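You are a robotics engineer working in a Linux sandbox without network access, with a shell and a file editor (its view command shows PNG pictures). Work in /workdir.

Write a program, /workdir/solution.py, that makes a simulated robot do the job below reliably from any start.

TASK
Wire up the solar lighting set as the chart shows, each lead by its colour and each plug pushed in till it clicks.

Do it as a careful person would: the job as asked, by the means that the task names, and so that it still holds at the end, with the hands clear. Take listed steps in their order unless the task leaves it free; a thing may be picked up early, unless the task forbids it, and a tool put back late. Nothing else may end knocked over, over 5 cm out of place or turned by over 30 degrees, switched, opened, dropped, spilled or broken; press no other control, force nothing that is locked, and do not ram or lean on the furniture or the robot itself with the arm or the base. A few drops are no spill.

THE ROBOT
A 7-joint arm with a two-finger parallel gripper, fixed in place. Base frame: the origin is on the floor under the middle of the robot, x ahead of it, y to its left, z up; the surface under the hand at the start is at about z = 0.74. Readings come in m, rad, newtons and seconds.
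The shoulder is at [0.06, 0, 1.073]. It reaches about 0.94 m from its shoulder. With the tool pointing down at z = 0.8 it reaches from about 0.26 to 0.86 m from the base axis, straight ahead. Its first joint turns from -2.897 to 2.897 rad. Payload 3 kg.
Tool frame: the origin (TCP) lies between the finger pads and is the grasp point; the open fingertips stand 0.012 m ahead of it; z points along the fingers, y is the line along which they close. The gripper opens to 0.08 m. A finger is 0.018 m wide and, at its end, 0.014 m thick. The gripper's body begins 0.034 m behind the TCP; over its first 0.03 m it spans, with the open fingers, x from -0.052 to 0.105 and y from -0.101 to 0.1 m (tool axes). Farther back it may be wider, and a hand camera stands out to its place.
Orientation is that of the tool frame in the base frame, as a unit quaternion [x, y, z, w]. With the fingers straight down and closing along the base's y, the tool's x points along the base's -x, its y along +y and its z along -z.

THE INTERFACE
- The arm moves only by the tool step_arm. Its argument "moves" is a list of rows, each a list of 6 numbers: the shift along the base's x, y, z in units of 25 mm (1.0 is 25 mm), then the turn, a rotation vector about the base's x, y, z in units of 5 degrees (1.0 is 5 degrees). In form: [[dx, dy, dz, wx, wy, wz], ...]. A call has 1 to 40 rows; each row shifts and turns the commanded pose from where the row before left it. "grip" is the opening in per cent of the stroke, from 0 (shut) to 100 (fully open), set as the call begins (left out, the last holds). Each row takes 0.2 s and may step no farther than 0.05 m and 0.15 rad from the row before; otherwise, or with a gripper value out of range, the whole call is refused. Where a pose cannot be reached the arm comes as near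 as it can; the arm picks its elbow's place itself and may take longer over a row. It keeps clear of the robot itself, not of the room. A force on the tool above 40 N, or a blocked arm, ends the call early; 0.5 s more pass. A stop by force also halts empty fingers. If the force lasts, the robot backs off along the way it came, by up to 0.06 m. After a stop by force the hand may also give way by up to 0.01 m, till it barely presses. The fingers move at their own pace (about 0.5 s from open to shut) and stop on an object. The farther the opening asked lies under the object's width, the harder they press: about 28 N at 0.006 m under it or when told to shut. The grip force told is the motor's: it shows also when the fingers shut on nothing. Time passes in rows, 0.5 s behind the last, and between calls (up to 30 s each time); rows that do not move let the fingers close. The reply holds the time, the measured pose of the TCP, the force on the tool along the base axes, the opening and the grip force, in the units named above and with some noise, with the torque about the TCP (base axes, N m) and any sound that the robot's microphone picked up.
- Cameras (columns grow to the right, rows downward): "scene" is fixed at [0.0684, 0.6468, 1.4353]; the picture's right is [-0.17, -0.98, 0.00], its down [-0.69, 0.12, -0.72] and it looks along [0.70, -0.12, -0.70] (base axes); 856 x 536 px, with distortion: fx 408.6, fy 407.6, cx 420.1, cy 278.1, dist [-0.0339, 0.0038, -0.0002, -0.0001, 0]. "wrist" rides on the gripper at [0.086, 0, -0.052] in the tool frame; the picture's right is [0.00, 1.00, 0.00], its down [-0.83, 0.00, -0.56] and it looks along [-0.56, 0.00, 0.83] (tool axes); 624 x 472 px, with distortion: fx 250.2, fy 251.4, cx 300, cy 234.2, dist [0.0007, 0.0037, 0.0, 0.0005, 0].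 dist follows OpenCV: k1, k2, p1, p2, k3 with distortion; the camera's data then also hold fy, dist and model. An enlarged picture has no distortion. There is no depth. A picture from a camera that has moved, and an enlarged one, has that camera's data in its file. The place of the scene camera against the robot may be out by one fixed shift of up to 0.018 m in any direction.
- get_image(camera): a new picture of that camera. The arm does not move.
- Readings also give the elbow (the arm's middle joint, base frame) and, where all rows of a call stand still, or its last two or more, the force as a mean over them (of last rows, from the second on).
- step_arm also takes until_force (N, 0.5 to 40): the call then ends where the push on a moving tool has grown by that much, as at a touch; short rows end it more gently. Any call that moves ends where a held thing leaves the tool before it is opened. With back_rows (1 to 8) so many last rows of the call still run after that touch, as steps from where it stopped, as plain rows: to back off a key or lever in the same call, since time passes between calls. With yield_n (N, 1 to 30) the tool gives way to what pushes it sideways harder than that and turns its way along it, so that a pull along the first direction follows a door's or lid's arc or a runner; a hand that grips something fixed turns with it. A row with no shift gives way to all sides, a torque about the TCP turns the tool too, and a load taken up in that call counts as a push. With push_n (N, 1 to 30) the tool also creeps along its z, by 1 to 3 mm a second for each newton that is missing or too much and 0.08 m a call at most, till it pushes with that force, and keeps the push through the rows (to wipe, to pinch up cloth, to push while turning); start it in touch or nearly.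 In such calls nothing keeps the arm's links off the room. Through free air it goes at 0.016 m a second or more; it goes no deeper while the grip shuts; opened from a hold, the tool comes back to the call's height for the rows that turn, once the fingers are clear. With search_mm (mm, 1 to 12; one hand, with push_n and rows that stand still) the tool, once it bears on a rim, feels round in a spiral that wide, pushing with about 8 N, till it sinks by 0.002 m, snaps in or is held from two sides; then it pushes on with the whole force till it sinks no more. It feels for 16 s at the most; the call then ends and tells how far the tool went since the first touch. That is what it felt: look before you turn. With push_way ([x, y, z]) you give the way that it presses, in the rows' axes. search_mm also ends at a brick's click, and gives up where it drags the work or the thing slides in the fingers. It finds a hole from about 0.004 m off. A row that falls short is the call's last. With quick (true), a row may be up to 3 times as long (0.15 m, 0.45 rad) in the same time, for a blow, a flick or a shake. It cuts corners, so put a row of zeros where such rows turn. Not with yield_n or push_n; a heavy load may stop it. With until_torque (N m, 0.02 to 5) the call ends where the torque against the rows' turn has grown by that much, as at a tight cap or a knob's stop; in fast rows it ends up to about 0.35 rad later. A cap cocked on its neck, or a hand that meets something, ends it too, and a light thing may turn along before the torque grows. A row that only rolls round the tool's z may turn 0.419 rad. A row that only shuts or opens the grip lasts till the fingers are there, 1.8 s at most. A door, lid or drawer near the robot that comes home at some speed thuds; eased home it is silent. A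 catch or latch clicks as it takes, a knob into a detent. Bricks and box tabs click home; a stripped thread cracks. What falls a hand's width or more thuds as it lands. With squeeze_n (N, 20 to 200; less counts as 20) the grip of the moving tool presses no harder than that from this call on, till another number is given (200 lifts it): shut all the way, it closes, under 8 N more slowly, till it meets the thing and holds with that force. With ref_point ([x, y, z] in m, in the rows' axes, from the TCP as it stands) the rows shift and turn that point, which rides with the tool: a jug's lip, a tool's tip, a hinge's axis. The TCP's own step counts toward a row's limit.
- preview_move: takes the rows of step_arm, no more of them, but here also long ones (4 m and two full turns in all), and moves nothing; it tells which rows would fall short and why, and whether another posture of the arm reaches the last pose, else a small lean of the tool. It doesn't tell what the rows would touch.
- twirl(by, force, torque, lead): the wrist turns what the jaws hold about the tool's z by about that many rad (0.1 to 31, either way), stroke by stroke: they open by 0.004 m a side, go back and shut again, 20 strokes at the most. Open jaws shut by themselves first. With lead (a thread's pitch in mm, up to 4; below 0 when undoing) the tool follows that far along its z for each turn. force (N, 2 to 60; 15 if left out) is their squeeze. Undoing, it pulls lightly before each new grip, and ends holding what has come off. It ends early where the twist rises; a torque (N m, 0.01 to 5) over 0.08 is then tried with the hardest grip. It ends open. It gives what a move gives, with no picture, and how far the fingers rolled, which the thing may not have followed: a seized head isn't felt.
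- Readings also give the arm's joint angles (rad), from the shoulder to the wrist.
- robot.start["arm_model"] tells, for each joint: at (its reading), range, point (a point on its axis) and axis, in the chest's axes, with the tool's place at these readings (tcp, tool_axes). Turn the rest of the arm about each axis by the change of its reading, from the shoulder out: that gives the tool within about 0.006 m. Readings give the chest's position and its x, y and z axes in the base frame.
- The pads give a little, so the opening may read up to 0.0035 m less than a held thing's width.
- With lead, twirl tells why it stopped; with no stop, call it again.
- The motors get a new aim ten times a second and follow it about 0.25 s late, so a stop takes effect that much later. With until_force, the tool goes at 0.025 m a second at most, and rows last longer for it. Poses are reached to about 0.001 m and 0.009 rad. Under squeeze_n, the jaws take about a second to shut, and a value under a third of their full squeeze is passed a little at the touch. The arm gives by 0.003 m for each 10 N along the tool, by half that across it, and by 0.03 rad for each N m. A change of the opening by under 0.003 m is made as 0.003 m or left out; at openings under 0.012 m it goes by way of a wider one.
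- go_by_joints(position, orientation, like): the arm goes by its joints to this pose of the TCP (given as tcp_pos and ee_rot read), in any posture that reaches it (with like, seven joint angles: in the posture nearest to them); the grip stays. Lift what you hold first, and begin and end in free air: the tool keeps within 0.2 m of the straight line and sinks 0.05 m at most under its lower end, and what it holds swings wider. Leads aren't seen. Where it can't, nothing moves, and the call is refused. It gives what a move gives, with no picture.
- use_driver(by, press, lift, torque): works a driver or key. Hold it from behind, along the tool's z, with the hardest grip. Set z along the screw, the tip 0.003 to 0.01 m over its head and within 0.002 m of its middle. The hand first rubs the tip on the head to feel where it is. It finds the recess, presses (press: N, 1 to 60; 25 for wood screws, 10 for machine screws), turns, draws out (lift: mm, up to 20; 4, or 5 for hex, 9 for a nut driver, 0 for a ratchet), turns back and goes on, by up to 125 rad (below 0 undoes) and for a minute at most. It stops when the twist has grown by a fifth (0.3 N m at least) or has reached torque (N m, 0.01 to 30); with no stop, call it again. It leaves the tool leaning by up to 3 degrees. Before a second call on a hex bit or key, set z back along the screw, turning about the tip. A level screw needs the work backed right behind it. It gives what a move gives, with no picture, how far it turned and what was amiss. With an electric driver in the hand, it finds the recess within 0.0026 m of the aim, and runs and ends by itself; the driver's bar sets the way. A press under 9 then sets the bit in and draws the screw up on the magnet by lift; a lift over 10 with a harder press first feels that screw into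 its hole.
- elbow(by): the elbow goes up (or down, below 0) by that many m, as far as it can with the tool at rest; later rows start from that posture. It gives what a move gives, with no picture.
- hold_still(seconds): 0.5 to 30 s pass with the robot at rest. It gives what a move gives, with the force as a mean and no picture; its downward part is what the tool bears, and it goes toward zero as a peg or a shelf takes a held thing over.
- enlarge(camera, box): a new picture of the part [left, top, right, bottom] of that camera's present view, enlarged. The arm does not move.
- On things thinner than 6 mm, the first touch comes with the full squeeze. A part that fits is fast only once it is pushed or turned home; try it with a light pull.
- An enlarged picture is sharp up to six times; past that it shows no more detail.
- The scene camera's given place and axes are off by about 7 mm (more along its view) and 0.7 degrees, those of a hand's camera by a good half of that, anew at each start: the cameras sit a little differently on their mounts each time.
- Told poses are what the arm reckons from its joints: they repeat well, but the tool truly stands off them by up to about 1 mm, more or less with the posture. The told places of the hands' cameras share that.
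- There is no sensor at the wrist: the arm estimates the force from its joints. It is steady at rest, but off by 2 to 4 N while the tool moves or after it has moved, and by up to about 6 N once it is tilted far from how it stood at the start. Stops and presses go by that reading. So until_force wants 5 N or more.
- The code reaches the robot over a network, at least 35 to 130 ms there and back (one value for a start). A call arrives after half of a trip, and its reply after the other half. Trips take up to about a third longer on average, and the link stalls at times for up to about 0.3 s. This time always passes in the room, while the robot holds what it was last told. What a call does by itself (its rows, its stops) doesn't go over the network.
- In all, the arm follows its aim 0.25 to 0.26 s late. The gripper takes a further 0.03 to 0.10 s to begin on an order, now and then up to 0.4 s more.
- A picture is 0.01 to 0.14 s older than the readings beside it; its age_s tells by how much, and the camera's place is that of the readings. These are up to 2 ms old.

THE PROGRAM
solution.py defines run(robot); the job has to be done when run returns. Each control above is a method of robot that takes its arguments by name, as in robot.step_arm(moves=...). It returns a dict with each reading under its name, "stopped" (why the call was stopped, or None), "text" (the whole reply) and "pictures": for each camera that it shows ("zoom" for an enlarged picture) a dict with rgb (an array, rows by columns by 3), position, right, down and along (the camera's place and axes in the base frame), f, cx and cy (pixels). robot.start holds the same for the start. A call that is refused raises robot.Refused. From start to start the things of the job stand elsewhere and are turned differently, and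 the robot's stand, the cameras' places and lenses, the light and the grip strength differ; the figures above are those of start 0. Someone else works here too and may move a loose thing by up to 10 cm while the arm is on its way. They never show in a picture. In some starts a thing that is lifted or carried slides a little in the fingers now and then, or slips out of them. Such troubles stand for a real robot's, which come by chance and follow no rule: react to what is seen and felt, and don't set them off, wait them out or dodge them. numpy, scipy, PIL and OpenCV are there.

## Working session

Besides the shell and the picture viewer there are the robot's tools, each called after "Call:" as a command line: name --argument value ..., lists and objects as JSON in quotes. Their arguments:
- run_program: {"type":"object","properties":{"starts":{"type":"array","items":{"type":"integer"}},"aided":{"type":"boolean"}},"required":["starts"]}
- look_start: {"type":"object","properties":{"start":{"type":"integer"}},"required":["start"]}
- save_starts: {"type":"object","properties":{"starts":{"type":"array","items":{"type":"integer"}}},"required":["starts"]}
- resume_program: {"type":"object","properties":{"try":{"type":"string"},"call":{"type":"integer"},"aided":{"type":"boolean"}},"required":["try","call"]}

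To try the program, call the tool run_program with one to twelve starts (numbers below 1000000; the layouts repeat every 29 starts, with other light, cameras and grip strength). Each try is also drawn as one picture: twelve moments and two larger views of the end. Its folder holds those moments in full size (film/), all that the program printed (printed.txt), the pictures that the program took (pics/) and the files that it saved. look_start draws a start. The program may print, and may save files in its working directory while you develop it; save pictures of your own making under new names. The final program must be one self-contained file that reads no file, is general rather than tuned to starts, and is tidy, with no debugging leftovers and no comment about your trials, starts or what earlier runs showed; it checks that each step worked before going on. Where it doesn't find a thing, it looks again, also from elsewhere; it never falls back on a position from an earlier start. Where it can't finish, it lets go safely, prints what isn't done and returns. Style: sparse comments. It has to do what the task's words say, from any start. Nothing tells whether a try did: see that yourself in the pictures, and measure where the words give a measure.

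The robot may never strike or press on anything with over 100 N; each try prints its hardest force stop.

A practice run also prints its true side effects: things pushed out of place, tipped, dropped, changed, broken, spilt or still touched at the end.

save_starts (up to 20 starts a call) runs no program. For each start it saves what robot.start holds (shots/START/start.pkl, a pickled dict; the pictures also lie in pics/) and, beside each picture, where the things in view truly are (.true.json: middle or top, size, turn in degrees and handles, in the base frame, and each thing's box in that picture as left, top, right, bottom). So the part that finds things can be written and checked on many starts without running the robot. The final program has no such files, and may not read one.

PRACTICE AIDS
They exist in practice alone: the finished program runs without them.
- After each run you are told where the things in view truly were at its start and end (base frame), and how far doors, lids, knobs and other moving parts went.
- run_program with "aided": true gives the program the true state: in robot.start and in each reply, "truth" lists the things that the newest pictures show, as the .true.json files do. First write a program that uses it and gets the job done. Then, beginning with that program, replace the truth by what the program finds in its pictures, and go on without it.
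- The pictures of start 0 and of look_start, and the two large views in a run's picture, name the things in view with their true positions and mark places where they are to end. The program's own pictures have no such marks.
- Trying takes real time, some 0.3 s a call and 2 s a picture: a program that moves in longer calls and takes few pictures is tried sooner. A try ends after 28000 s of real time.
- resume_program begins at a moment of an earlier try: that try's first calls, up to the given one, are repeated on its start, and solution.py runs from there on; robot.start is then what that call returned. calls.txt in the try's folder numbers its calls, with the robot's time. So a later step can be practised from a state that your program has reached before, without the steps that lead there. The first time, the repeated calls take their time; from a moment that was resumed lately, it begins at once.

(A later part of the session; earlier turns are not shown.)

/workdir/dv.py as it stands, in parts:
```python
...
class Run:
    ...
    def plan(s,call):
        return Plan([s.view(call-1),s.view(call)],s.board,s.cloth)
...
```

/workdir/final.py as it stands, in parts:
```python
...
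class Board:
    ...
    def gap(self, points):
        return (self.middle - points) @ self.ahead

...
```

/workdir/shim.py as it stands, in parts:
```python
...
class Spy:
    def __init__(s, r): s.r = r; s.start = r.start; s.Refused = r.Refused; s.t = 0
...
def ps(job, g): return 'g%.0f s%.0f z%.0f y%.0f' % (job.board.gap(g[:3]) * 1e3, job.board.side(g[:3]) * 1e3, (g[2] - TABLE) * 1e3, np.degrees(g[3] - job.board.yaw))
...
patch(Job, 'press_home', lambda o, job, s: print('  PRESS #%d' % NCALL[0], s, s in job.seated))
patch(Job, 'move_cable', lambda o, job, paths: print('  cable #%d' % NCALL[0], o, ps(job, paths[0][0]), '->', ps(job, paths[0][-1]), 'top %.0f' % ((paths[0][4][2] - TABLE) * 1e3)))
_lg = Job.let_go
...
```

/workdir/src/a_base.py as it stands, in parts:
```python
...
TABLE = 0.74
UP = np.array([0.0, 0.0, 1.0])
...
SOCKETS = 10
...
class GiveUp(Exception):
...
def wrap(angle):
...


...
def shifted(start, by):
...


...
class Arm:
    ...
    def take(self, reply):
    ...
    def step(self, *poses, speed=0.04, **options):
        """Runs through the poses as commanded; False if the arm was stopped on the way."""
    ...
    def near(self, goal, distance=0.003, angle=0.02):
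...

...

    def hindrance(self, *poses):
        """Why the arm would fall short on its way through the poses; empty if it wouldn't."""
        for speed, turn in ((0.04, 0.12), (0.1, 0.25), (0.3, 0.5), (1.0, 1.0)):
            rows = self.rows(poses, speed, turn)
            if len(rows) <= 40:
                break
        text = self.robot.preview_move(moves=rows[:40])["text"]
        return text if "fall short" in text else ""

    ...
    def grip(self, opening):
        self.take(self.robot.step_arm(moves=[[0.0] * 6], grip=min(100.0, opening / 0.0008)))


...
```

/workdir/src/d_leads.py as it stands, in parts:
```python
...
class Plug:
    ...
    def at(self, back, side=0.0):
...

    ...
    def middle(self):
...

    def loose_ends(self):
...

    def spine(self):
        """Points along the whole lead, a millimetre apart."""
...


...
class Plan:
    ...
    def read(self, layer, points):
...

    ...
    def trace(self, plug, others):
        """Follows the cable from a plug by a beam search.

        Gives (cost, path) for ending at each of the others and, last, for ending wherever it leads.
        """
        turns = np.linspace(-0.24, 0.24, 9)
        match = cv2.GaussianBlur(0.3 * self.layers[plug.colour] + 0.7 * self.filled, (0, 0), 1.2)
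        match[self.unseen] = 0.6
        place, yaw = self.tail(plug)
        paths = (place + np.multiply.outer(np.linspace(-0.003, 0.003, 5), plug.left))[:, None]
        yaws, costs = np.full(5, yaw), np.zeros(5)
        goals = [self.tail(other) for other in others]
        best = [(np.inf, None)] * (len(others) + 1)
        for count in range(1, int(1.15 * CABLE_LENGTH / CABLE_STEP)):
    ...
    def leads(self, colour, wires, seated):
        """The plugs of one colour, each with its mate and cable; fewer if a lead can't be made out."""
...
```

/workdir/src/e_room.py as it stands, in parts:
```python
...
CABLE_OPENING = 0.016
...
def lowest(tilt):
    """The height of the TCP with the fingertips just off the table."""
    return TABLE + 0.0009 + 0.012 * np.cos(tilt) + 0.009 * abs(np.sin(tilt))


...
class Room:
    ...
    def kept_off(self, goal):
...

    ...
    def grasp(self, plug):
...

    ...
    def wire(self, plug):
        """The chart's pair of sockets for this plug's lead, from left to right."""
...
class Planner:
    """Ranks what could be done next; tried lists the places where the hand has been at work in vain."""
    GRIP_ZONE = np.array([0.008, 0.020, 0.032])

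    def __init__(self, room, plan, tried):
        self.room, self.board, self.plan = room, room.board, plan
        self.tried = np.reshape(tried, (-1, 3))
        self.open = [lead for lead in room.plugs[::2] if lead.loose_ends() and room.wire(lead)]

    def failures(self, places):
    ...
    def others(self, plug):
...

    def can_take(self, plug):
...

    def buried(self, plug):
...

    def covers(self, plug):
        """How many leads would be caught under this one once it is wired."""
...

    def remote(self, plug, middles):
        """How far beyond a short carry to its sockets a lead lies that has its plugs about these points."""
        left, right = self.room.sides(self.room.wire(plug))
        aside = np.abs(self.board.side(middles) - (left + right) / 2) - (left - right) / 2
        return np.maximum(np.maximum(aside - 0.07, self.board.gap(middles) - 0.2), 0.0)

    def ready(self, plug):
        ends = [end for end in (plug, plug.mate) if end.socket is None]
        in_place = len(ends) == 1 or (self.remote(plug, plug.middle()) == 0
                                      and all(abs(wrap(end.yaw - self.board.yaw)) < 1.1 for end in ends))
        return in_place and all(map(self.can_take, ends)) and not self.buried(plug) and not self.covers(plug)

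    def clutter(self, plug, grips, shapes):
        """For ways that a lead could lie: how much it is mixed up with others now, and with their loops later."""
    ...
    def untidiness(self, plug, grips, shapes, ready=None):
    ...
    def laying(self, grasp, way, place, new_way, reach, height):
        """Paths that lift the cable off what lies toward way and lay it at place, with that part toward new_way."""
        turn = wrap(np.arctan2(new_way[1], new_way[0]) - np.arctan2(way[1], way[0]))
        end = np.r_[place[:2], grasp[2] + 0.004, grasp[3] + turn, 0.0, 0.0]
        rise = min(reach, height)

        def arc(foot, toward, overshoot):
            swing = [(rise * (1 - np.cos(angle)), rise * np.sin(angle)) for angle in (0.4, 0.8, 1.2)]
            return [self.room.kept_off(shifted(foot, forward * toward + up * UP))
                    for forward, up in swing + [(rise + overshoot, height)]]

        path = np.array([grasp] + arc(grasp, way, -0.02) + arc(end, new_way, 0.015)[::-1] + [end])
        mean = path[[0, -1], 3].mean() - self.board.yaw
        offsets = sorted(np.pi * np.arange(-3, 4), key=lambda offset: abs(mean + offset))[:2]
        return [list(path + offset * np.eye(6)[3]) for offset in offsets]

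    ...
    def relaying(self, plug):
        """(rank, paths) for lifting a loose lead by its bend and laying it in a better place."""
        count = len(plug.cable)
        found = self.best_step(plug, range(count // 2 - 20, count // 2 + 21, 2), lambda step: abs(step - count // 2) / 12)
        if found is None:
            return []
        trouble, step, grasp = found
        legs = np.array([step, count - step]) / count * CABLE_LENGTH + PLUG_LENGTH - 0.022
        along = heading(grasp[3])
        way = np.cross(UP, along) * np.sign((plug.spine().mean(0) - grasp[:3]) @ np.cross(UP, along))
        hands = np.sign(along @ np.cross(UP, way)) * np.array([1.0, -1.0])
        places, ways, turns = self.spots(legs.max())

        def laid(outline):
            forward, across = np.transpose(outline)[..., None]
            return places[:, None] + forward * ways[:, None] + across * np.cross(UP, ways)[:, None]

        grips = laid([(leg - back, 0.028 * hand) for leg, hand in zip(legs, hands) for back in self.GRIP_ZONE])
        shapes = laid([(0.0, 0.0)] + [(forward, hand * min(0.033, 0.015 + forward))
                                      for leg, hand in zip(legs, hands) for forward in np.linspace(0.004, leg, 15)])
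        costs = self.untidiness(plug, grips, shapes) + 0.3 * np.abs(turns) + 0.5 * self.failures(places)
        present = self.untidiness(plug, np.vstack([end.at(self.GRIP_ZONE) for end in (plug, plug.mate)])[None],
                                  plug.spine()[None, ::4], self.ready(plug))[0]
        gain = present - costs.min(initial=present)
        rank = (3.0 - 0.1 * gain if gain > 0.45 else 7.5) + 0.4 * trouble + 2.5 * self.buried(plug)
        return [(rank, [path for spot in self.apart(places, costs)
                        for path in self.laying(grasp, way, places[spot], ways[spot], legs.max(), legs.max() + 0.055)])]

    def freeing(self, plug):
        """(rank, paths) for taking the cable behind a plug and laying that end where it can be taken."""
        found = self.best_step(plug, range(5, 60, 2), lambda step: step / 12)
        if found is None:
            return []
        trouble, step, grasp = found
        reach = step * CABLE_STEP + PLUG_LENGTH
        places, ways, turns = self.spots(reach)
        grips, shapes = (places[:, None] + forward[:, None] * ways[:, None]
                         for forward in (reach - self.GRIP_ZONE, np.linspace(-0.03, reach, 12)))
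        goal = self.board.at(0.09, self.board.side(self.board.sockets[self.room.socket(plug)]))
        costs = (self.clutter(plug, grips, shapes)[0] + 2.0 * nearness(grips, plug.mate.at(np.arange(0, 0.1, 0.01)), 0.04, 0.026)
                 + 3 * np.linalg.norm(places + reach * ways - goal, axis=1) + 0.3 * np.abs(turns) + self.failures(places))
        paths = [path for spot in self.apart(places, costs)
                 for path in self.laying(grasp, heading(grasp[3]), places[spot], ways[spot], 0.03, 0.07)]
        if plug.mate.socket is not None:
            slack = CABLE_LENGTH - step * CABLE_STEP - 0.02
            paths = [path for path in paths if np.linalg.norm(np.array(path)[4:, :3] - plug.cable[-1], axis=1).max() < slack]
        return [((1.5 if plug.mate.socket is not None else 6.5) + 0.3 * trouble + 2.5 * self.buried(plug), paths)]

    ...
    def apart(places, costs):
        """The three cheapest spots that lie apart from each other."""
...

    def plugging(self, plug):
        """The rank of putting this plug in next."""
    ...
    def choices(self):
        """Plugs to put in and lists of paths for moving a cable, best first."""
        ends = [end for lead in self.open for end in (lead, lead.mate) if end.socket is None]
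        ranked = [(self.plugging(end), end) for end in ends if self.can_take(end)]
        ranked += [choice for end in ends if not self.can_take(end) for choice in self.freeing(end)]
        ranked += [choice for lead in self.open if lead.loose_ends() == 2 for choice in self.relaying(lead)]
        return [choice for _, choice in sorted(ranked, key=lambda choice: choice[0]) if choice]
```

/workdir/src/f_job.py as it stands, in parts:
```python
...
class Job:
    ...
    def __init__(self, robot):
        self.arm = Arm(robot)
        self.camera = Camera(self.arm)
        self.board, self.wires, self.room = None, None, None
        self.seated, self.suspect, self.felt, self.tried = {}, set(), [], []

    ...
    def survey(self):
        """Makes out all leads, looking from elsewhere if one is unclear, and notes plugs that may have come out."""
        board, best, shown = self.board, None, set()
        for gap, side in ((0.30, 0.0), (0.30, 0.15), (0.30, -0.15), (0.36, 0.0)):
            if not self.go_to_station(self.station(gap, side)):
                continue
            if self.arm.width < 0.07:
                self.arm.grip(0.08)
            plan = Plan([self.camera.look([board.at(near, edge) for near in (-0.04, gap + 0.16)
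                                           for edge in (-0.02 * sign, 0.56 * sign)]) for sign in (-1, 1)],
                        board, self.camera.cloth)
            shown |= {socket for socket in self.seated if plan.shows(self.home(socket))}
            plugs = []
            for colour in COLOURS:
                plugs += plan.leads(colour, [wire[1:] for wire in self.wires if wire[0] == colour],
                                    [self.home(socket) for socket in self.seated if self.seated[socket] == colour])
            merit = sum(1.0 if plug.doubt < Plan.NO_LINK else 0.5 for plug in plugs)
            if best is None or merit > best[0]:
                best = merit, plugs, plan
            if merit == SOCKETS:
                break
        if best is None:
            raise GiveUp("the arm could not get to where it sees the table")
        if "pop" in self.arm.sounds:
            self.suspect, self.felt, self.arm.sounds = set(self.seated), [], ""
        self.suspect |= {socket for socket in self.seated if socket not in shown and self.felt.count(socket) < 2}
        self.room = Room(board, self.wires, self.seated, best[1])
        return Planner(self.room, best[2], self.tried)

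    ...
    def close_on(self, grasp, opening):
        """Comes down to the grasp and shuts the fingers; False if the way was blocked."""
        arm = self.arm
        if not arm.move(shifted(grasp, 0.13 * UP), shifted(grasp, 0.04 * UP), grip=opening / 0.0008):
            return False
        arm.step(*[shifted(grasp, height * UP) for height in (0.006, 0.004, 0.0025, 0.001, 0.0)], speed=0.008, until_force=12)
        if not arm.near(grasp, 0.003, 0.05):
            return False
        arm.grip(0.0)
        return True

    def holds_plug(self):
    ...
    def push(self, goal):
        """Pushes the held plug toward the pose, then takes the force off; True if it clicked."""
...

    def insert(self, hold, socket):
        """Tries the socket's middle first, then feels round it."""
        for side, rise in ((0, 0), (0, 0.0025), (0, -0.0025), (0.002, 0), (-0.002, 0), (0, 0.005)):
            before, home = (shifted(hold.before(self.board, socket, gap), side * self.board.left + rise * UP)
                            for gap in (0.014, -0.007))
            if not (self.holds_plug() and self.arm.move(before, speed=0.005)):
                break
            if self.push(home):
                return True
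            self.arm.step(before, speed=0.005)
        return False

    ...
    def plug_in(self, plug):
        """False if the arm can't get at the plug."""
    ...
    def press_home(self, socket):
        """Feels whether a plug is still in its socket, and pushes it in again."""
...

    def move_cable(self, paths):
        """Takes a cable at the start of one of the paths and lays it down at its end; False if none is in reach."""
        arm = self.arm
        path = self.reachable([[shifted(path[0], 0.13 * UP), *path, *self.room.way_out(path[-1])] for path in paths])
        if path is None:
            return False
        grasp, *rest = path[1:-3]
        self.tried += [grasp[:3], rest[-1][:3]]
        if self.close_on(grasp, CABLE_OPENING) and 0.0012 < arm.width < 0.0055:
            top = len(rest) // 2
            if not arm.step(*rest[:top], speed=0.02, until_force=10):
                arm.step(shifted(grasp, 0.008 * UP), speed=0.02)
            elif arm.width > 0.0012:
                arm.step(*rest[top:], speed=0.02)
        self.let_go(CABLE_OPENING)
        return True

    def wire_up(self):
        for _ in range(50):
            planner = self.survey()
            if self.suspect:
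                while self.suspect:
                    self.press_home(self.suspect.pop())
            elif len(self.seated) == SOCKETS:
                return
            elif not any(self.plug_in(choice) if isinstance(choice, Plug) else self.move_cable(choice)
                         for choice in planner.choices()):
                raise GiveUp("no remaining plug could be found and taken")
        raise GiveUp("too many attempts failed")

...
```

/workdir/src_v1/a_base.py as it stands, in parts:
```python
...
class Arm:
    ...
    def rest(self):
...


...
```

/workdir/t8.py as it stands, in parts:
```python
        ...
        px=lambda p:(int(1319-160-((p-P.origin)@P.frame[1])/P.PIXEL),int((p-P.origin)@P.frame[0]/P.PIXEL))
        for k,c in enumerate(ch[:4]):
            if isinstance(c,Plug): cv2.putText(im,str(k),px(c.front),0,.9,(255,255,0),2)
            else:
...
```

```bash
cd /workdir && python3 - <<'E'
import re
def sub(f,a,b,n=1):
    s=open(f).read(); assert s.count(a)>=1,(f,a); open(f,'w').write(s.replace(a,b) if n==0 else s.replace(a,b,n))
A='src/a_base.py'; E='src/e_room.py'; F='src/f_job.py'; D='src/d_leads.py'
sub(A,'''    def hindrance(self, *poses):''','''    def settle(self, goal):
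        """Takes up what the arm lacks of a pose that it has just gone to."""
        for _ in range(2):
            if not self.near(goal, 0.0006, 0.012):
                self.aim = self.now.copy()
                self.step(goal)

    def hindrance(self, *poses):''')
sub(A,'''        self.take(self.robot.step_arm(moves=[[0.0] * 6], grip=min(100.0, opening / 0.0008)))''',
'''        return self.step(self.aim, grip=min(100.0, opening / 0.0008))''')
sub(D,'turns = np.linspace(-0.24, 0.24, 9)','turns = np.r_[-0.55, -0.37, np.linspace(-0.24, 0.24, 9), 0.37, 0.55]')
sub(E,'TABLE + 0.0009 + 0.012','TABLE + 0.0012 + 0.012')
sub(E,'''    """Ranks what could be done next; tried lists the places where the hand has been at work in vain."""''',
'''    """Ranks what could be done next.

    tried lists the places where the hand has been at work in vain, relaid the wires whose leads it has moved.
    """''')
sub(E,'''    def __init__(self, room, plan, tried):
        self.room, self.board, self.plan = room, room.board, plan
''','''    def __init__(self, room, plan, tried, relaid):
        self.room, self.board, self.plan, self.relaid = room, room.board, plan, relaid
''')
sub(E,'''np.maximum(aside - 0.07, self.board.gap(middles) - 0.2), 0.0)''','''np.maximum(aside - 0.09, self.board.gap(middles) - 0.3), 0.0)''')
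sub(E,'''    def ready(self, plug):
        ends = [end for end in (plug, plug.mate) if end.socket is None]
        in_place = len(ends) == 1 or (self.remote(plug, plug.middle()) == 0
                                      and all(abs(wrap(end.yaw - self.board.yaw)) < 1.1 for end in ends))
        return in_place and all(map(self.can_take, ends)) and not self.buried(plug) and not self.covers(plug)
''','''    def as_it_lies(self, plug):
        return np.vstack([end.at(self.GRIP_ZONE) for end in (plug, plug.mate)])[None], plug.spine()[None, ::4]

    def ready(self, plug):
        """Whether the lead can be wired from where it lies without getting mixed up with others."""
        if self.buried(plug) or self.covers(plug):
            return False
        return plug.loose_ends() == 1 or (self.remote(plug, plug.middle()) == 0 and (
            self.can_take(plug) and self.can_take(plug.mate) or self.clutter(plug, *self.as_it_lies(plug))[0][0] < 0.5))
''')
sub(E,'''        rise = min(reach, height)

        def arc(foot, toward, overshoot):
            swing = [(rise * (1 - np.cos(angle)), rise * np.sin(angle)) for angle in (0.4, 0.8, 1.2)]
            return [self.room.kept_off(shifted(foot, forward * toward + up * UP))
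                    for forward, up in swing + [(rise + overshoot, height)]]

        path = np.array([grasp] + arc(grasp, way, -0.02) + arc(end, new_way, 0.015)[::-1] + [end])
''','''
        def arc(foot, toward, drag):
            swing = [(reach * (1 - np.cos(angle)) + drag * min(1.0, 2 * angle), (reach + 0.008) * np.sin(angle))
                     for angle in (0.15, 0.5, 0.85, 1.2, np.pi / 2)]
            return [self.room.kept_off(shifted(foot, forward * toward + up * UP))
                    for forward, up in swing + [(reach + drag, height)]]

        path = np.array([grasp] + arc(grasp, way, 0.0) + arc(end, new_way, 0.15 * reach)[::-1] + [end])
''')
sub(E,'grasp[2] + 0.004, grasp[3] + turn','grasp[2] + 0.003, grasp[3] + turn')
sub(E,'''        present = self.untidiness(plug, np.vstack([end.at(self.GRIP_ZONE) for end in (plug, plug.mate)])[None],
                                  plug.spine()[None, ::4], self.ready(plug))[0]
        gain = present - costs.min(initial=present)
        rank = (3.0 - 0.1 * gain if gain > 0.45 else 7.5) + 0.4 * trouble + 2.5 * self.buried(plug)
        return [(rank, [path for spot in self.apart(places, costs)
                        for path in self.laying(grasp, way, places[spot], ways[spot], legs.max(), legs.max() + 0.055)])]
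''','''        present = self.untidiness(plug, *self.as_it_lies(plug), self.ready(plug))[0]
        gain = present - costs.min(initial=present)
        rank = ((3.0 - 0.1 * gain if gain > 0.45 else 7.5) + 0.4 * trouble + 2.5 * self.buried(plug)
                + 1.2 * self.relaid.count(self.room.wire(plug)))
        return [(rank, plug, [path for spot in self.apart(places, costs) for path in
                              self.laying(grasp, way, places[spot], ways[spot], legs.max(), legs.max() + 0.055)])]
''')
sub(E,'''"""(rank, paths) for lifting''','''"""(rank, plug, paths) for lifting''')
sub(E,'''"""(rank, paths) for taking''','''"""(rank, plug, paths) for taking''')
sub(E,'''np.array(path)[4:, :3] - plug.cable[-1]''','''np.array(path)[len(path) // 2:, :3] - plug.cable[-1]''')
sub(E,'''        return [((1.5 if plug.mate.socket is not None else 6.5) + 0.3 * trouble + 2.5 * self.buried(plug), paths)]''',
'''        rank = 1.5 if plug.mate.socket is not None else 2.5 if self.ready(plug) else 6.5
        return [(rank + 0.3 * trouble + 2.5 * self.buried(plug), plug, paths)]''')
sub(E,'''        """Plugs to put in and lists of paths for moving a cable, best first."""
        ends = [end for lead in self.open for end in (lead, lead.mate) if end.socket is None]
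        ranked = [(self.plugging(end), end) for end in ends if self.can_take(end)]
''','''        """Pairs of a plug and the paths for moving its cable, or None for putting it in; best first."""
        ends = [end for lead in self.open for end in (lead, lead.mate) if end.socket is None]
        ranked = [(self.plugging(end), end, None) for end in ends if self.can_take(end)]
''')
sub(E,'''        return [choice for _, choice in sorted(ranked, key=lambda choice: choice[0]) if choice]''',
'''        return [(plug, paths) for _, plug, paths in sorted(ranked, key=lambda choice: choice[0]) if paths != []]''')

sub(F,'self.seated, self.suspect, self.felt, self.tried = {}, set(), [], []','self.seated, self.suspect = {}, set()\n        self.felt, self.tried, self.relaid = [], [], []')
sub(F,'Planner(self.room, best[2], self.tried)','Planner(self.room, best[2], self.tried, self.relaid)')
sub(F,'''        arm.step(*[shifted(grasp, height * UP) for height in (0.006, 0.004, 0.0025, 0.001, 0.0)], speed=0.008, until_force=12)
        if not arm.near(grasp, 0.003, 0.05):
            return False
        arm.grip(0.0)
        return True
''','''        if not arm.step(shifted(grasp, 0.006 * UP), speed=0.008, until_force=12):
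            return False
        arm.settle(shifted(grasp, 0.006 * UP))
        if not arm.step(grasp, speed=0.0015, until_force=10) and not arm.step(shifted(arm.aim, 0.001 * UP)):
            return False
        if arm.tcp[2] < grasp[2] - 0.0004:
            arm.step(shifted(arm.aim, (grasp[2] - arm.tcp[2]) * UP))
        return arm.near(grasp, 0.003, 0.05) and arm.grip(0.0)
''')
sub(F,'''(0, 0), (0, 0.0025), (0, -0.0025), (0.002, 0), (-0.002, 0), (0, 0.005)):''','''(0, 0), (0, -0.003), (0, 0.003), (0, -0.006), (0.003, 0), (-0.003, 0), (0, 0.006)):''')
sub(F,'''                break
            if self.push(home):''','''                break
            self.arm.settle(before)
            if self.push(home):''')
sub(F,'''    def move_cable(self, paths):''','''    def move_cable(self, plug, paths):''')
sub(F,'''        if self.close_on(grasp, CABLE_OPENING) and 0.0012 < arm.width < 0.0055:
            top = len(rest) // 2
            if not arm.step(*rest[:top], speed=0.02, until_force=10):
                arm.step(shifted(grasp, 0.008 * UP), speed=0.02)
            elif arm.width > 0.0012:
                arm.step(*rest[top:], speed=0.02)
''','''        if self.close_on(grasp, CABLE_OPENING) and 0.0012 < arm.width < 0.0055:
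            self.relaid.append(self.room.wire(plug))
            top = len(rest) // 2
            if arm.step(*rest[:top], speed=0.02, until_force=10):
                arm.step(*rest[top:-2], speed=0.02)
                arm.step(*rest[-2:], speed=0.005, until_force=10)
            else:
                arm.step(shifted(grasp, 0.008 * UP), speed=0.005, until_force=10)
''')
sub(F,'''        for _ in range(50):
            planner = self.survey()
            if self.suspect:
                while self.suspect:
                    self.press_home(self.suspect.pop())
            elif len(self.seated) == SOCKETS:
                return
            elif not any(self.plug_in(choice) if isinstance(choice, Plug) else self.move_cable(choice)
                         for choice in planner.choices()):
                raise GiveUp("no remaining plug could be found and taken")
''','''        idle = 0
        for _ in range(50):
            planner = self.survey()
            if self.suspect:
                while self.suspect:
                    self.press_home(self.suspect.pop())
            elif len(self.seated) == SOCKETS:
                return
            elif not any(self.move_cable(plug, paths) if paths else self.plug_in(plug) for plug, paths in planner.choices()):
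                idle, self.tried = idle + 1, []
                if idle == 3:
                    raise GiveUp("no remaining plug could be found and taken")
''')
sub('shim.py',"lambda o, job, paths: print('  cable #%d' % NCALL[0], o, ps(job, paths[0][0]), '->', ps(job, paths[0][-1]), 'top %.0f' % ((paths[0][4][2] - TABLE) * 1e3))","lambda o, job, plug, paths: print('  cable #%d' % NCALL[0], plug.colour[0].upper(), o, ps(job, paths[0][0]), '->', ps(job, paths[0][-1]), 'top %.0f' % ((paths[0][6][2] - TABLE) * 1e3))")
sub('t8.py','P,[])','P,[],[])')
sub('t8.py','for k,c in enumerate(ch[:4]):\n','for k,(c,pp) in enumerate(ch[:4]):\n            c=pp or c\n')
E
./build.sh && python3 t8.py && python3 - <<'E'
import os; os.chdir('/workdir')
from dv import *
import time
R=Run('016_start4')
for e in R.surveys[-5:]:
    P=R.plan(e[1]); t=time.time(); ps=P.leads('red',[(4,6)],[]); print(e[1],[(p.doubt,len(p.cable)) for p in ps],time.time()-t)
E
```

```text
1402 solution.py
320 [(np.float32(0.25351048), 112), (np.float32(0.62203884), 112)] 0.38210582733154297
332 [(np.float32(0.6709838), 113), (np.float32(1.6235852), 113)] 0.3674471378326416
354 [(np.float32(0.83265066), 113), (np.float32(1.2153482), 113)] 0.41818761825561523
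373 [(np.float32(1.4066696), 114), (np.float32(2.6086593), 114)] 0.4220707416534424
399 [(np.float32(0.45855284), 111), (np.float32(0.523932), 111)] 0.38503360748291016
```

View /workdir/tmp/a.png

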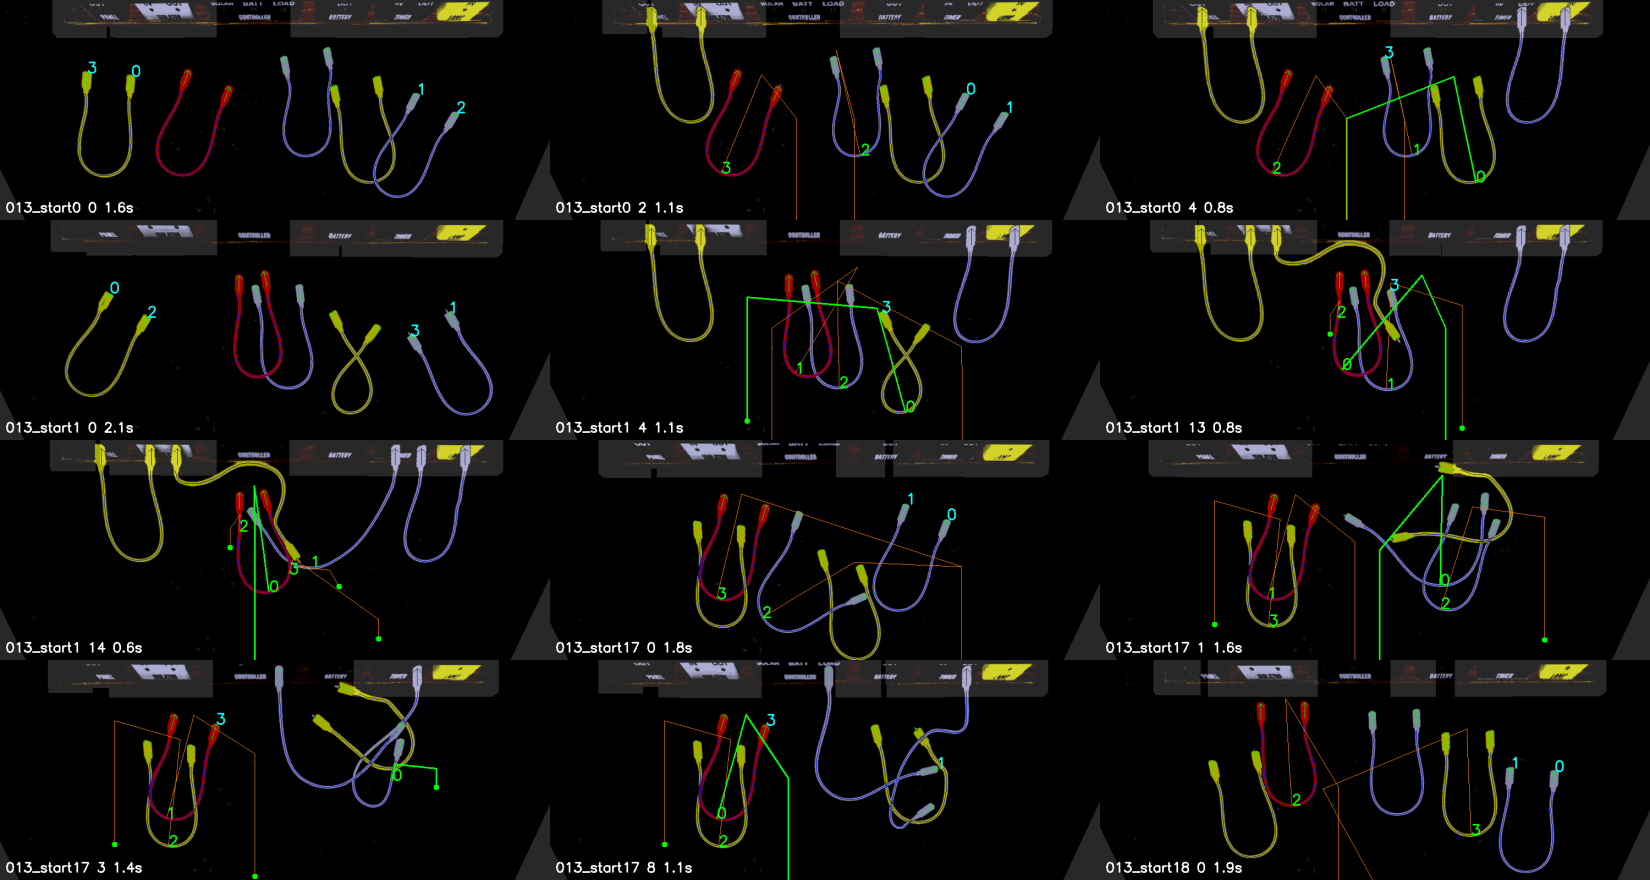

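Call:
run_program --starts '[46,51,30,49,50,32,40,53,33]' --aided true

```text
start 46: the program ran to its end; ended at 536 s after 336 calls; force stops 0; side effects: none; picture: runs/018_start46/film.png
truly, at the start (base frame, m): yellow lead middle [0.449, -0.252, 0.745]; yellow plug middle [0.565, -0.2, 0.746], turned -75.0 degrees; yellow plug middle [0.537, -0.27, 0.748], turned -73.0 degrees; yellow lead middle [0.507, -0.013, 0.744]; yellow plug middle [0.617, 0.028, 0.746], turned -86.0 degrees; yellow plug middle [0.609, -0.051, 0.746], turned -89.0 degrees; red lead middle [0.556, -0.025, 0.744]; red plug middle [0.666, -0.017, 0.746], turned -104.0 degrees; red plug middle [0.648, -0.092, 0.746], turned -108.0 degrees; white lead middle [0.535, -0.345, 0.743]; white plug middle [0.647, -0.345, 0.746], turned -110.0 degrees; white plug middle [0.619, -0.419, 0.746], turned -111.0 degrees; white lead middle [0.495, -0.137, 0.744]; white plug middle [0.635, -0.152, 0.746], turned -110.0 degrees; white plug middle [0.492, -0.264, 0.747], turned -156.0 degrees
truly, at the end (base frame, m): yellow lead middle [0.622, -0.066, 0.759]; yellow plug middle [0.726, -0.032, 0.78], turned -90.0 degrees; yellow plug middle [0.726, -0.11, 0.779], turned -89.0 degrees; yellow lead middle [0.623, 0.056, 0.759]; yellow plug middle [0.726, 0.095, 0.78], turned -90.0 degrees; yellow plug middle [0.726, 0.012, 0.78], turned -90.0 degrees; red lead middle [0.626, -0.236, 0.759]; red plug middle [0.726, -0.16, 0.78], turned -89.0 degrees; red plug middle [0.726, -0.31, 0.78], turned -90.0 degrees; white lead middle [0.623, -0.481, 0.76]; white plug middle [0.726, -0.442, 0.78], turned -90.0 degrees; white plug middle [0.726, -0.515, 0.78], turned -90.0 degrees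; white lead middle [0.63, -0.303, 0.758]; white plug middle [0.726, -0.21, 0.78], turned -90.0 degrees; white plug middle [0.726, -0.398, 0.78], turned -90.0 degrees
                                                                                                                                                                                                                                                                                                                                                                                                                                                                                                                                                                                                                                                                                                                                                                                                                                                                                                                                                                                                                                                                                                                                                                                                                                                                                                                                                                                                                                                                                                                                                                                                                                                                                                                                                                                                                                                                                                                                                                                                                                                                                                                                                                                                                                                                                                                         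                                                                                                                                                                                                             
END seated [0, 1, 2, 3, 4, 5, 6, 7, 8, 9] calls 336 real 638

start 51: the program ran to its end; ended at 567 s after 338 calls; force stops 0; side effects: none; picture: runs/018_start51/film.png
truly, at the start (base frame, m): yellow lead middle [0.502, -0.218, 0.743]; yellow plug middle [0.612, -0.196, 0.746], turned -99.0 degrees; yellow plug middle [0.599, -0.275, 0.746], turned -99.0 degrees; yellow lead middle [0.449, 0.035, 0.744]; yellow plug middle [0.519, 0.123, 0.746], turned -60.0 degrees; yellow plug middle [0.561, 0.052, 0.747], turned -61.0 degrees; red lead middle [0.535, 0.042, 0.749]; red plug middle [0.636, 0.078, 0.746], turned -105.0 degrees; red plug middle [0.616, 0.001, 0.746], turned -105.0 degrees; white lead middle [0.568, -0.408, 0.743]; white plug middle [0.667, -0.353, 0.746], turned -82.0 degrees; white plug middle [0.678, -0.432, 0.746], turned -82.0 degrees; white lead middle [0.573, -0.063, 0.743]; white plug middle [0.685, -0.081, 0.746], turned -120.0 degrees; white plug middle [0.644, -0.15, 0.746], turned -120.0 degrees
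truly, at the end (base frame, m): yellow lead middle [0.622, 0.027, 0.759]; yellow plug middle [0.726, 0.068, 0.78], turned -90.0 degrees; yellow plug middle [0.726, -0.01, 0.779], turned -90.0 degrees; yellow lead middle [0.622, 0.155, 0.759]; yellow plug middle [0.726, 0.195, 0.779], turned -90.0 degrees; yellow plug middle [0.726, 0.112, 0.779], turned -90.0 degrees; red lead middle [0.633, -0.149, 0.764]; red plug middle [0.726, -0.06, 0.78], turned -90.0 degrees; red plug middle [0.725, -0.21, 0.78], turned -89.0 degrees; white lead middle [0.623, -0.382, 0.759]; white plug middle [0.726, -0.342, 0.78], turned -90.0 degrees; white plug middle [0.726, -0.415, 0.78], turned -89.0 degrees; white lead middle [0.632, -0.204, 0.758]; white plug middle [0.726, -0.11, 0.78], turned -90.0 degrees; white plug middle [0.726, -0.298, 0.78], turned -90.0 degrees
                                                                                                                                                                                                                                                                                                                                                                                                                                                                                                                                                                                                                                                                                                                                                                                                                                                                                                                                                                                                                                                                                                                                                                                                                                                                                                                                                                                                                                                                                                                                                                                            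                                                                                                                                                                                                                                                                                                                                                                                                                                                                                                                                                                                                                                                                                                                                                                                                                                                                                                                                          
END seated [0, 1, 2, 3, 4, 5, 6, 7, 8, 9] calls 338 real 658

start 30: the program ran to its end; ended at 108 s after 83 calls; force stops 0; side effects: none; picture: runs/018_start30/film.png
truly, at the start (base frame, m): yellow lead middle [0.495, -0.288, 0.745]; yellow plug middle [0.599, -0.257, 0.746], turned 116.0 degrees; yellow plug middle [0.574, -0.324, 0.748], turned 54.0 degrees; yellow lead middle [0.521, 0.18, 0.743]; yellow plug middle [0.632, 0.16, 0.746], turned -121.0 degrees; yellow plug middle [0.591, 0.091, 0.746], turned -121.0 degrees; red lead middle [0.561, -0.114, 0.744]; red plug middle [0.662, -0.081, 0.746], turned -91.0 degrees; red plug middle [0.669, -0.13, 0.746], turned -81.0 degrees; white lead middle [0.49, -0.489, 0.743]; white plug middle [0.559, -0.4, 0.746], turned -59.0 degrees; white plug middle [0.6, -0.468, 0.746], turned -59.0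 degrees; white lead middle [0.539, -0.166, 0.743]; white plug middle [0.643, -0.113, 0.746], turned -80.0 degrees; white plug middle [0.644, -0.192, 0.746], turned -83.0 degrees
truly, at the end (base frame, m): yellow lead middle [0.495, -0.288, 0.745]; yellow plug middle [0.599, -0.257, 0.746], turned 116.0 degrees; yellow plug middle [0.574, -0.324, 0.748], turned 54.0 degrees; yellow lead middle [0.521, 0.18, 0.743]; yellow plug middle [0.632, 0.16, 0.746], turned -121.0 degrees; yellow plug middle [0.591, 0.091, 0.746], turned -121.0 degrees; red lead middle [0.561, -0.114, 0.744]; red plug middle [0.662, -0.081, 0.746], turned -91.0 degrees; red plug middle [0.669, -0.13, 0.746], turned -81.0 degrees; white lead middle [0.49, -0.489, 0.743]; white plug middle [0.559, -0.4, 0.746], turned -59.0 degrees; white plug middle [0.6, -0.468, 0.746], turned -59.0 degrees; white lead middle [0.539, -0.166, 0.743]; white plug middle [0.643, -0.113, 0.746], turned -80.0 degrees; white plug middle [0.644, -0.192, 0.746], turned -83.0 degrees; wiring chart middle [0.96, -0.143, 0.873], turned -88.0 degrees
                                                                                                                                                                                                                                                                                                                                                                                                                                                                                                                                                                                                                                                                                                                                                                                                                                                                                                                                                                                                                                                                                                                                                                                                                                                                                                                                  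                                                                                                                                                                                                                                                                                                                                                                                                                                                                                                                                                                                                                                                                                                                                                                                                                                                                                                                                                                                                                                                                                                                                                                                                                                 
END seated [] calls 83 real 140

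start 49: the program ran to its end; ended at 450 s after 279 calls; force stops 0; side effects: none; picture: runs/018_start49/film.png
truly, at the start (base frame, m): yellow lead middle [0.481, -0.07, 0.744]; yellow plug middle [0.617, -0.063, 0.746], turned -95.0 degrees; yellow plug middle [0.545, -0.124, 0.746], turned -90.0 degrees; yellow lead middle [0.553, 0.297, 0.743]; yellow plug middle [0.664, 0.314, 0.746], turned -102.0 degrees; yellow plug middle [0.647, 0.236, 0.746], turned -102.0 degrees; red lead middle [0.546, 0.088, 0.743]; red plug middle [0.641, 0.147, 0.746], turned -79.0 degrees; red plug middle [0.656, 0.068, 0.746], turned -79.0 degrees; white lead middle [0.509, -0.266, 0.743]; white plug middle [0.621, -0.274, 0.746], turned -115.0 degrees; white plug middle [0.587, -0.346, 0.746], turned -115.0 degrees; white lead middle [0.529, -0.067, 0.743]; white plug middle [0.618, 0.004, 0.746], turned -73.0 degrees; white plug middle [0.641, -0.074, 0.746], turned -72.0 degrees
truly, at the end (base frame, m): yellow lead middle [0.622, 0.08, 0.76]; yellow plug middle [0.726, 0.118, 0.78], turned -90.0 degrees; yellow plug middle [0.726, 0.04, 0.78], turned -90.0 degrees; yellow lead middle [0.623, 0.202, 0.759]; yellow plug middle [0.726, 0.245, 0.78], turned -90.0 degrees; yellow plug middle [0.726, 0.162, 0.78], turned -90.0 degrees; red lead middle [0.626, -0.083, 0.759]; red plug middle [0.726, -0.01, 0.78], turned -90.0 degrees; red plug middle [0.726, -0.16, 0.78], turned -90.0 degrees; white lead middle [0.623, -0.325, 0.76]; white plug middle [0.726, -0.292, 0.78], turned -90.0 degrees; white plug middle [0.726, -0.365, 0.78], turned -90.0 degrees; white lead middle [0.658, -0.182, 0.787]; white plug middle [0.725, -0.06, 0.78], turned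 -89.0 degrees; white plug middle [0.726, -0.248, 0.78], turned -90.0 degrees
                                                                                                                                                                                                                                                                                                                                                                                                                                                                                                                                                                                                                                                                                                                                                                                                                                                                                                                                                                                                                                                                                                                                                                                                                                                                                                                                                                                                                                                                                                                                                                                                                                                                                                                                                                                                                                                                                                                                                                                                                                                                                                                                                                                                                                                                                                                                                                                                                  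                                                                                                                    
END seated [0, 1, 2, 3, 4, 5, 6, 7, 8, 9] calls 279 real 557

start 50: the program ran to its end; ended at 480 s after 308 calls; force stops 0; side effects: none; picture: runs/018_start50/film.png
truly, at the start (base frame, m): yellow lead middle [0.468, -0.199, 0.744]; yellow plug middle [0.569, -0.176, 0.746], turned -96.0 degrees; yellow plug middle [0.577, -0.235, 0.746], turned -94.0 degrees; yellow lead middle [0.522, 0.138, 0.743]; yellow plug middle [0.618, 0.197, 0.746], turned -79.0 degrees; yellow plug middle [0.633, 0.118, 0.746], turned -79.0 degrees; red lead middle [0.455, 0.01, 0.743]; red plug middle [0.567, -0.002, 0.746], turned -117.0 degrees; red plug middle [0.531, -0.073, 0.746], turned -117.0 degrees; white lead middle [0.469, -0.414, 0.743]; white plug middle [0.573, -0.369, 0.746], turned -87.0 degrees; white plug middle [0.576, -0.449, 0.746], turned -87.0 degrees; white lead middle [0.503, -0.176, 0.743]; white plug middle [0.598, -0.116, 0.746], turned -82.0 degrees; white plug middle [0.613, -0.195, 0.746], turned -78.0 degrees
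truly, at the end (base frame, m): yellow lead middle [0.572, -0.023, 0.76]; yellow plug middle [0.676, 0.018, 0.78], turned -90.0 degrees; yellow plug middle [0.676, -0.06, 0.78], turned -90.0 degrees; yellow lead middle [0.573, 0.101, 0.76]; yellow plug middle [0.676, 0.145, 0.78], turned -90.0 degrees; yellow plug middle [0.676, 0.062, 0.78], turned -90.0 degrees; red lead middle [0.575, -0.187, 0.758]; red plug middle [0.675, -0.11, 0.779], turned -90.0 degrees; red plug middle [0.676, -0.26, 0.78], turned -90.0 degrees; white lead middle [0.573, -0.431, 0.759]; white plug middle [0.676, -0.392, 0.78], turned -90.0 degrees; white plug middle [0.676, -0.465, 0.779], turned -90.0 degrees; white lead middle [0.58, -0.253, 0.758]; white plug middle [0.676, -0.16, 0.78], turned -90.0 degrees; white plug middle [0.676, -0.348, 0.78], turned -90.0 degrees
                                                                                                                                                                                                                                                                                                                                                                                                                                                                                                                                                                                                                                                                                                                                                                                                                                                                                                                                                                                                                                                                                                                                                                                                                                                                                                                                                                                                                                                                                                                                                                                               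                                                                                                                                                                                                                                                                                                                                                                                                                                                                                                                                                                                                                                                                                                                                                                                                                                                                                                                                       
END seated [0, 1, 2, 3, 4, 5, 6, 7, 8, 9] calls 308 real 568

start 32: the program ran to its end; ended at 975 s after 630 calls; force stops 0; side effects: none; picture: runs/018_start32/film.png
truly, at the start (base frame, m): yellow lead middle [0.486, -0.099, 0.744]; yellow plug middle [0.597, -0.115, 0.747], turned -114.0 degrees; yellow plug middle [0.562, -0.18, 0.746], turned -117.0 degrees; yellow lead middle [0.445, 0.085, 0.743]; yellow plug middle [0.545, 0.136, 0.746], turned -84.0 degrees; yellow plug middle [0.556, 0.055, 0.747], turned -86.0 degrees; red lead middle [0.567, 0.065, 0.743]; red plug middle [0.665, 0.12, 0.746], turned -81.0 degrees; red plug middle [0.678, 0.041, 0.746], turned -81.0 degrees; white lead middle [0.507, -0.327, 0.743]; white plug middle [0.619, -0.337, 0.746], turned -116.0 degrees; white plug middle [0.584, -0.409, 0.746], turned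 -116.0 degrees; white lead middle [0.575, -0.104, 0.743]; white plug middle [0.664, -0.041, 0.746], turned -82.0 degrees; white plug middle [0.689, -0.118, 0.746], turned -75.0 degrees
truly, at the end (base frame, m): yellow lead middle [0.623, 0.04, 0.762]; yellow plug middle [0.726, 0.068, 0.779], turned -90.0 degrees; yellow plug middle [0.724, -0.01, 0.779], turned -90.0 degrees; yellow lead middle [0.622, 0.153, 0.759]; yellow plug middle [0.726, 0.195, 0.779], turned -90.0 degrees; yellow plug middle [0.726, 0.112, 0.779], turned -90.0 degrees; red lead middle [0.629, -0.137, 0.761]; red plug middle [0.725, -0.06, 0.779], turned -89.0 degrees; red plug middle [0.725, -0.21, 0.779], turned -90.0 degrees; white lead middle [0.623, -0.376, 0.759]; white plug middle [0.726, -0.342, 0.78], turned -90.0 degrees; white plug middle [0.726, -0.415, 0.78], turned -90.0 degrees; white lead middle [0.631, -0.203, 0.757]; white plug middle [0.726, -0.11, 0.779], turned -90.0 degrees; white plug middle [0.726, -0.298, 0.779], turned -90.0 degrees
                                                                                                                                                                                                                                                                                                                                                                                                                                                                                                                                                                                                                                                                                                                                                                                                                                                                                                                                                                                                                                                                                                                                                                                                                                                                                                                                                                                              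                                                                                                                                                                                                                                                                                                                                                                                                                                                                                                                                                                                                                                                                                                                                                                                                                                                                                                                                                                                                                                                                                                                                       
END seated [0, 1, 2, 3, 4, 5, 6, 7, 8, 9] calls 630 real 1201

start 40: the program ran to its end; ended at 477 s after 291 calls; force stops 0; side effects: none; picture: runs/018_start40/film.png
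truly, at the start (base frame, m): yellow lead middle [0.534, 0.268, 0.743]; yellow plug middle [0.605, 0.355, 0.746], turned -60.0 degrees; yellow plug middle [0.645, 0.286, 0.746], turned -60.0 degrees; yellow lead middle [0.223, 0.614, 0.743]; yellow plug middle [0.28, 0.711, 0.746], turned -51.0 degrees; yellow plug middle [0.33, 0.649, 0.746], turned -51.0 degrees; red lead middle [0.451, 0.433, 0.743]; red plug middle [0.488, 0.54, 0.746], turned -37.0 degrees; red plug middle [0.548, 0.49, 0.746], turned -41.0 degrees; white lead middle [0.715, 0.15, 0.743]; white plug middle [0.695, 0.261, 0.746], turned -11.0 degrees; white plug middle [0.773, 0.246, 0.746], turned -11.0 degrees; white lead middle [0.469, 0.408, 0.744]; white plug middle [0.519, 0.506, 0.746], turned -45.0 degrees; white plug middle [0.57, 0.457, 0.746], turned -47.0 degrees
truly, at the end (base frame, m): yellow lead middle [0.42, 0.53, 0.76]; yellow plug middle [0.465, 0.632, 0.78], turned -45.0 degrees; yellow plug middle [0.52, 0.577, 0.78], turned -45.0 degrees; yellow lead middle [0.331, 0.621, 0.76]; yellow plug middle [0.375, 0.722, 0.78], turned -45.0 degrees; yellow plug middle [0.434, 0.663, 0.78], turned -45.0 degrees; red lead middle [0.537, 0.419, 0.759]; red plug middle [0.555, 0.541, 0.779], turned -45.0 degrees; red plug middle [0.662, 0.435, 0.78], turned -45.0 degrees; white lead middle [0.711, 0.241, 0.76]; white plug middle [0.755, 0.342, 0.78], turned -45.0 degrees; white plug middle [0.807, 0.29, 0.78], turned -45.0 degrees; white lead middle [0.587, 0.374, 0.759]; white plug middle [0.589, 0.505, 0.779], turned -45.0 degrees; white plug middle [0.724, 0.373, 0.78], turned -45.0 degrees
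                                                                                                                                                                                                                                                                                                                                                                                                                                                                                                                                                                                                                                                                                                                                                                                                                                                                                                                                                                                                                                                                                                                                                                                                                                                                                                                                                                                                                                                                                                                                                                                                                                                                                                                                                                                                                                                                                                                                                                                                                                                                                                                                                                                                                                                                                                                                                                                                                                                                                                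                                      
END seated [0, 1, 2, 3, 4, 5, 6, 7, 8, 9] calls 291 real 553

start 53: the program ran to its end; ended at 494 s after 298 calls; force stops 0; side effects: none; picture: runs/018_start53/film.png
truly, at the start (base frame, m): yellow lead middle [0.463, -0.194, 0.743]; yellow plug middle [0.568, -0.154, 0.746], turned -90.0 degrees; yellow plug middle [0.568, -0.234, 0.746], turned -90.0 degrees; yellow lead middle [0.42, 0.197, 0.743]; yellow plug middle [0.526, 0.236, 0.746], turned -91.0 degrees; yellow plug middle [0.525, 0.156, 0.746], turned -91.0 degrees; red lead middle [0.525, 0.037, 0.743]; red plug middle [0.618, 0.101, 0.746], turned -76.0 degrees; red plug middle [0.636, 0.023, 0.746], turned -80.0 degrees; white lead middle [0.465, -0.315, 0.743]; white plug middle [0.575, -0.291, 0.746], turned -98.0 degrees; white plug middle [0.564, -0.37, 0.746], turned -98.0 degrees; white lead middle [0.532, 0.01, 0.744]; white plug middle [0.638, 0.06, 0.746], turned -80.0 degrees; white plug middle [0.635, -0.016, 0.746], turned -84.0 degrees
truly, at the end (base frame, m): yellow lead middle [0.572, 0.076, 0.76]; yellow plug middle [0.676, 0.118, 0.78], turned -90.0 degrees; yellow plug middle [0.676, 0.04, 0.779], turned -90.0 degrees; yellow lead middle [0.573, 0.206, 0.76]; yellow plug middle [0.676, 0.245, 0.78], turned -90.0 degrees; yellow plug middle [0.676, 0.162, 0.78], turned -90.0 degrees; red lead middle [0.581, -0.094, 0.762]; red plug middle [0.675, -0.011, 0.78], turned -88.0 degrees; red plug middle [0.676, -0.16, 0.779], turned -90.0 degrees; white lead middle [0.573, -0.326, 0.76]; white plug middle [0.676, -0.292, 0.78], turned -90.0 degrees; white plug middle [0.676, -0.365, 0.78], turned -90.0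 degrees; white lead middle [0.585, -0.143, 0.759]; white plug middle [0.676, -0.06, 0.78], turned -90.0 degrees; white plug middle [0.676, -0.248, 0.78], turned -90.0 degrees
                                                                                                                                                                                                                                                                                                                                                                                                                                                                                                                                                                                                                                                                                                                                                                                                                                                                                                                                                                                                                                                                                                                                                                                                                                                                                                                                                                                                                                                                                                                                                                                                                                                                                                                                                                                                                                                                                                                                                                                                                                                                                                                                                                                                                                                                                                                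                                                                                                                                                                                                                      
END seated [0, 1, 2, 3, 4, 5, 6, 7, 8, 9] calls 298 real 563

start 33: the program ran to its end; ended at 119 s after 86 calls; force stops 0; side effects: none; picture: runs/018_start33/film.png
truly, at the start (base frame, m): yellow lead middle [0.573, 0.315, 0.743]; yellow plug middle [0.62, 0.417, 0.746], turned -46.0 degrees; yellow plug middle [0.676, 0.36, 0.746], turned -46.0 degrees; yellow lead middle [0.233, 0.647, 0.743]; yellow plug middle [0.286, 0.746, 0.746], turned -49.0 degrees; yellow plug middle [0.338, 0.686, 0.746], turned -49.0 degrees; red lead middle [0.299, 0.566, 0.743]; red plug middle [0.381, 0.643, 0.746], turned -67.0 degrees; red plug middle [0.411, 0.57, 0.746], turned -67.0 degrees; white lead middle [0.699, 0.137, 0.743]; white plug middle [0.708, 0.249, 0.746], turned -25.0 degrees; white plug middle [0.78, 0.215, 0.746], turned -25.0 degrees; white lead middle [0.449, 0.354, 0.743]; white plug middle [0.474, 0.464, 0.746], turned -33.0 degrees; white plug middle [0.541, 0.42, 0.746], turned -33.0 degrees
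truly, at the end (base frame, m): yellow lead middle [0.573, 0.315, 0.743]; yellow plug middle [0.62, 0.417, 0.746], turned -46.0 degrees; yellow plug middle [0.676, 0.36, 0.746], turned -46.0 degrees; yellow lead middle [0.233, 0.647, 0.743]; yellow plug middle [0.286, 0.746, 0.746], turned -49.0 degrees; yellow plug middle [0.338, 0.686, 0.746], turned -49.0 degrees; red lead middle [0.299, 0.566, 0.743]; red plug middle [0.381, 0.643, 0.746], turned -67.0 degrees; red plug middle [0.411, 0.57, 0.746], turned -67.0 degrees; white lead middle [0.699, 0.137, 0.743]; white plug middle [0.708, 0.249, 0.746], turned -25.0 degrees; white plug middle [0.78, 0.215, 0.746], turned -25.0 degrees; white lead middle [0.449, 0.354, 0.743]; white plug middle [0.474, 0.464, 0.746], turned -33.0 degrees; white plug middle [0.541, 0.42, 0.746], turned -33.0 degrees; wiring chart middle [0.757, 0.645, 0.873], turned -45.0 degrees
                                                                                                                                                                                                                                                                                                                                                                                                                                                                                                                                                                                                                                                                                                                                                                                                                                                                                                                                                                                                                                                                                                                                                                                                                                                                                                                                                                                                                                                                                                                               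                                                                                                                                                                                                                                                                                                                                                                                                                                                                                                                                                                                                                                                                                                                                                                                                                                                                                                                                                                                                                                    
END seated [] calls 86 real 150
```

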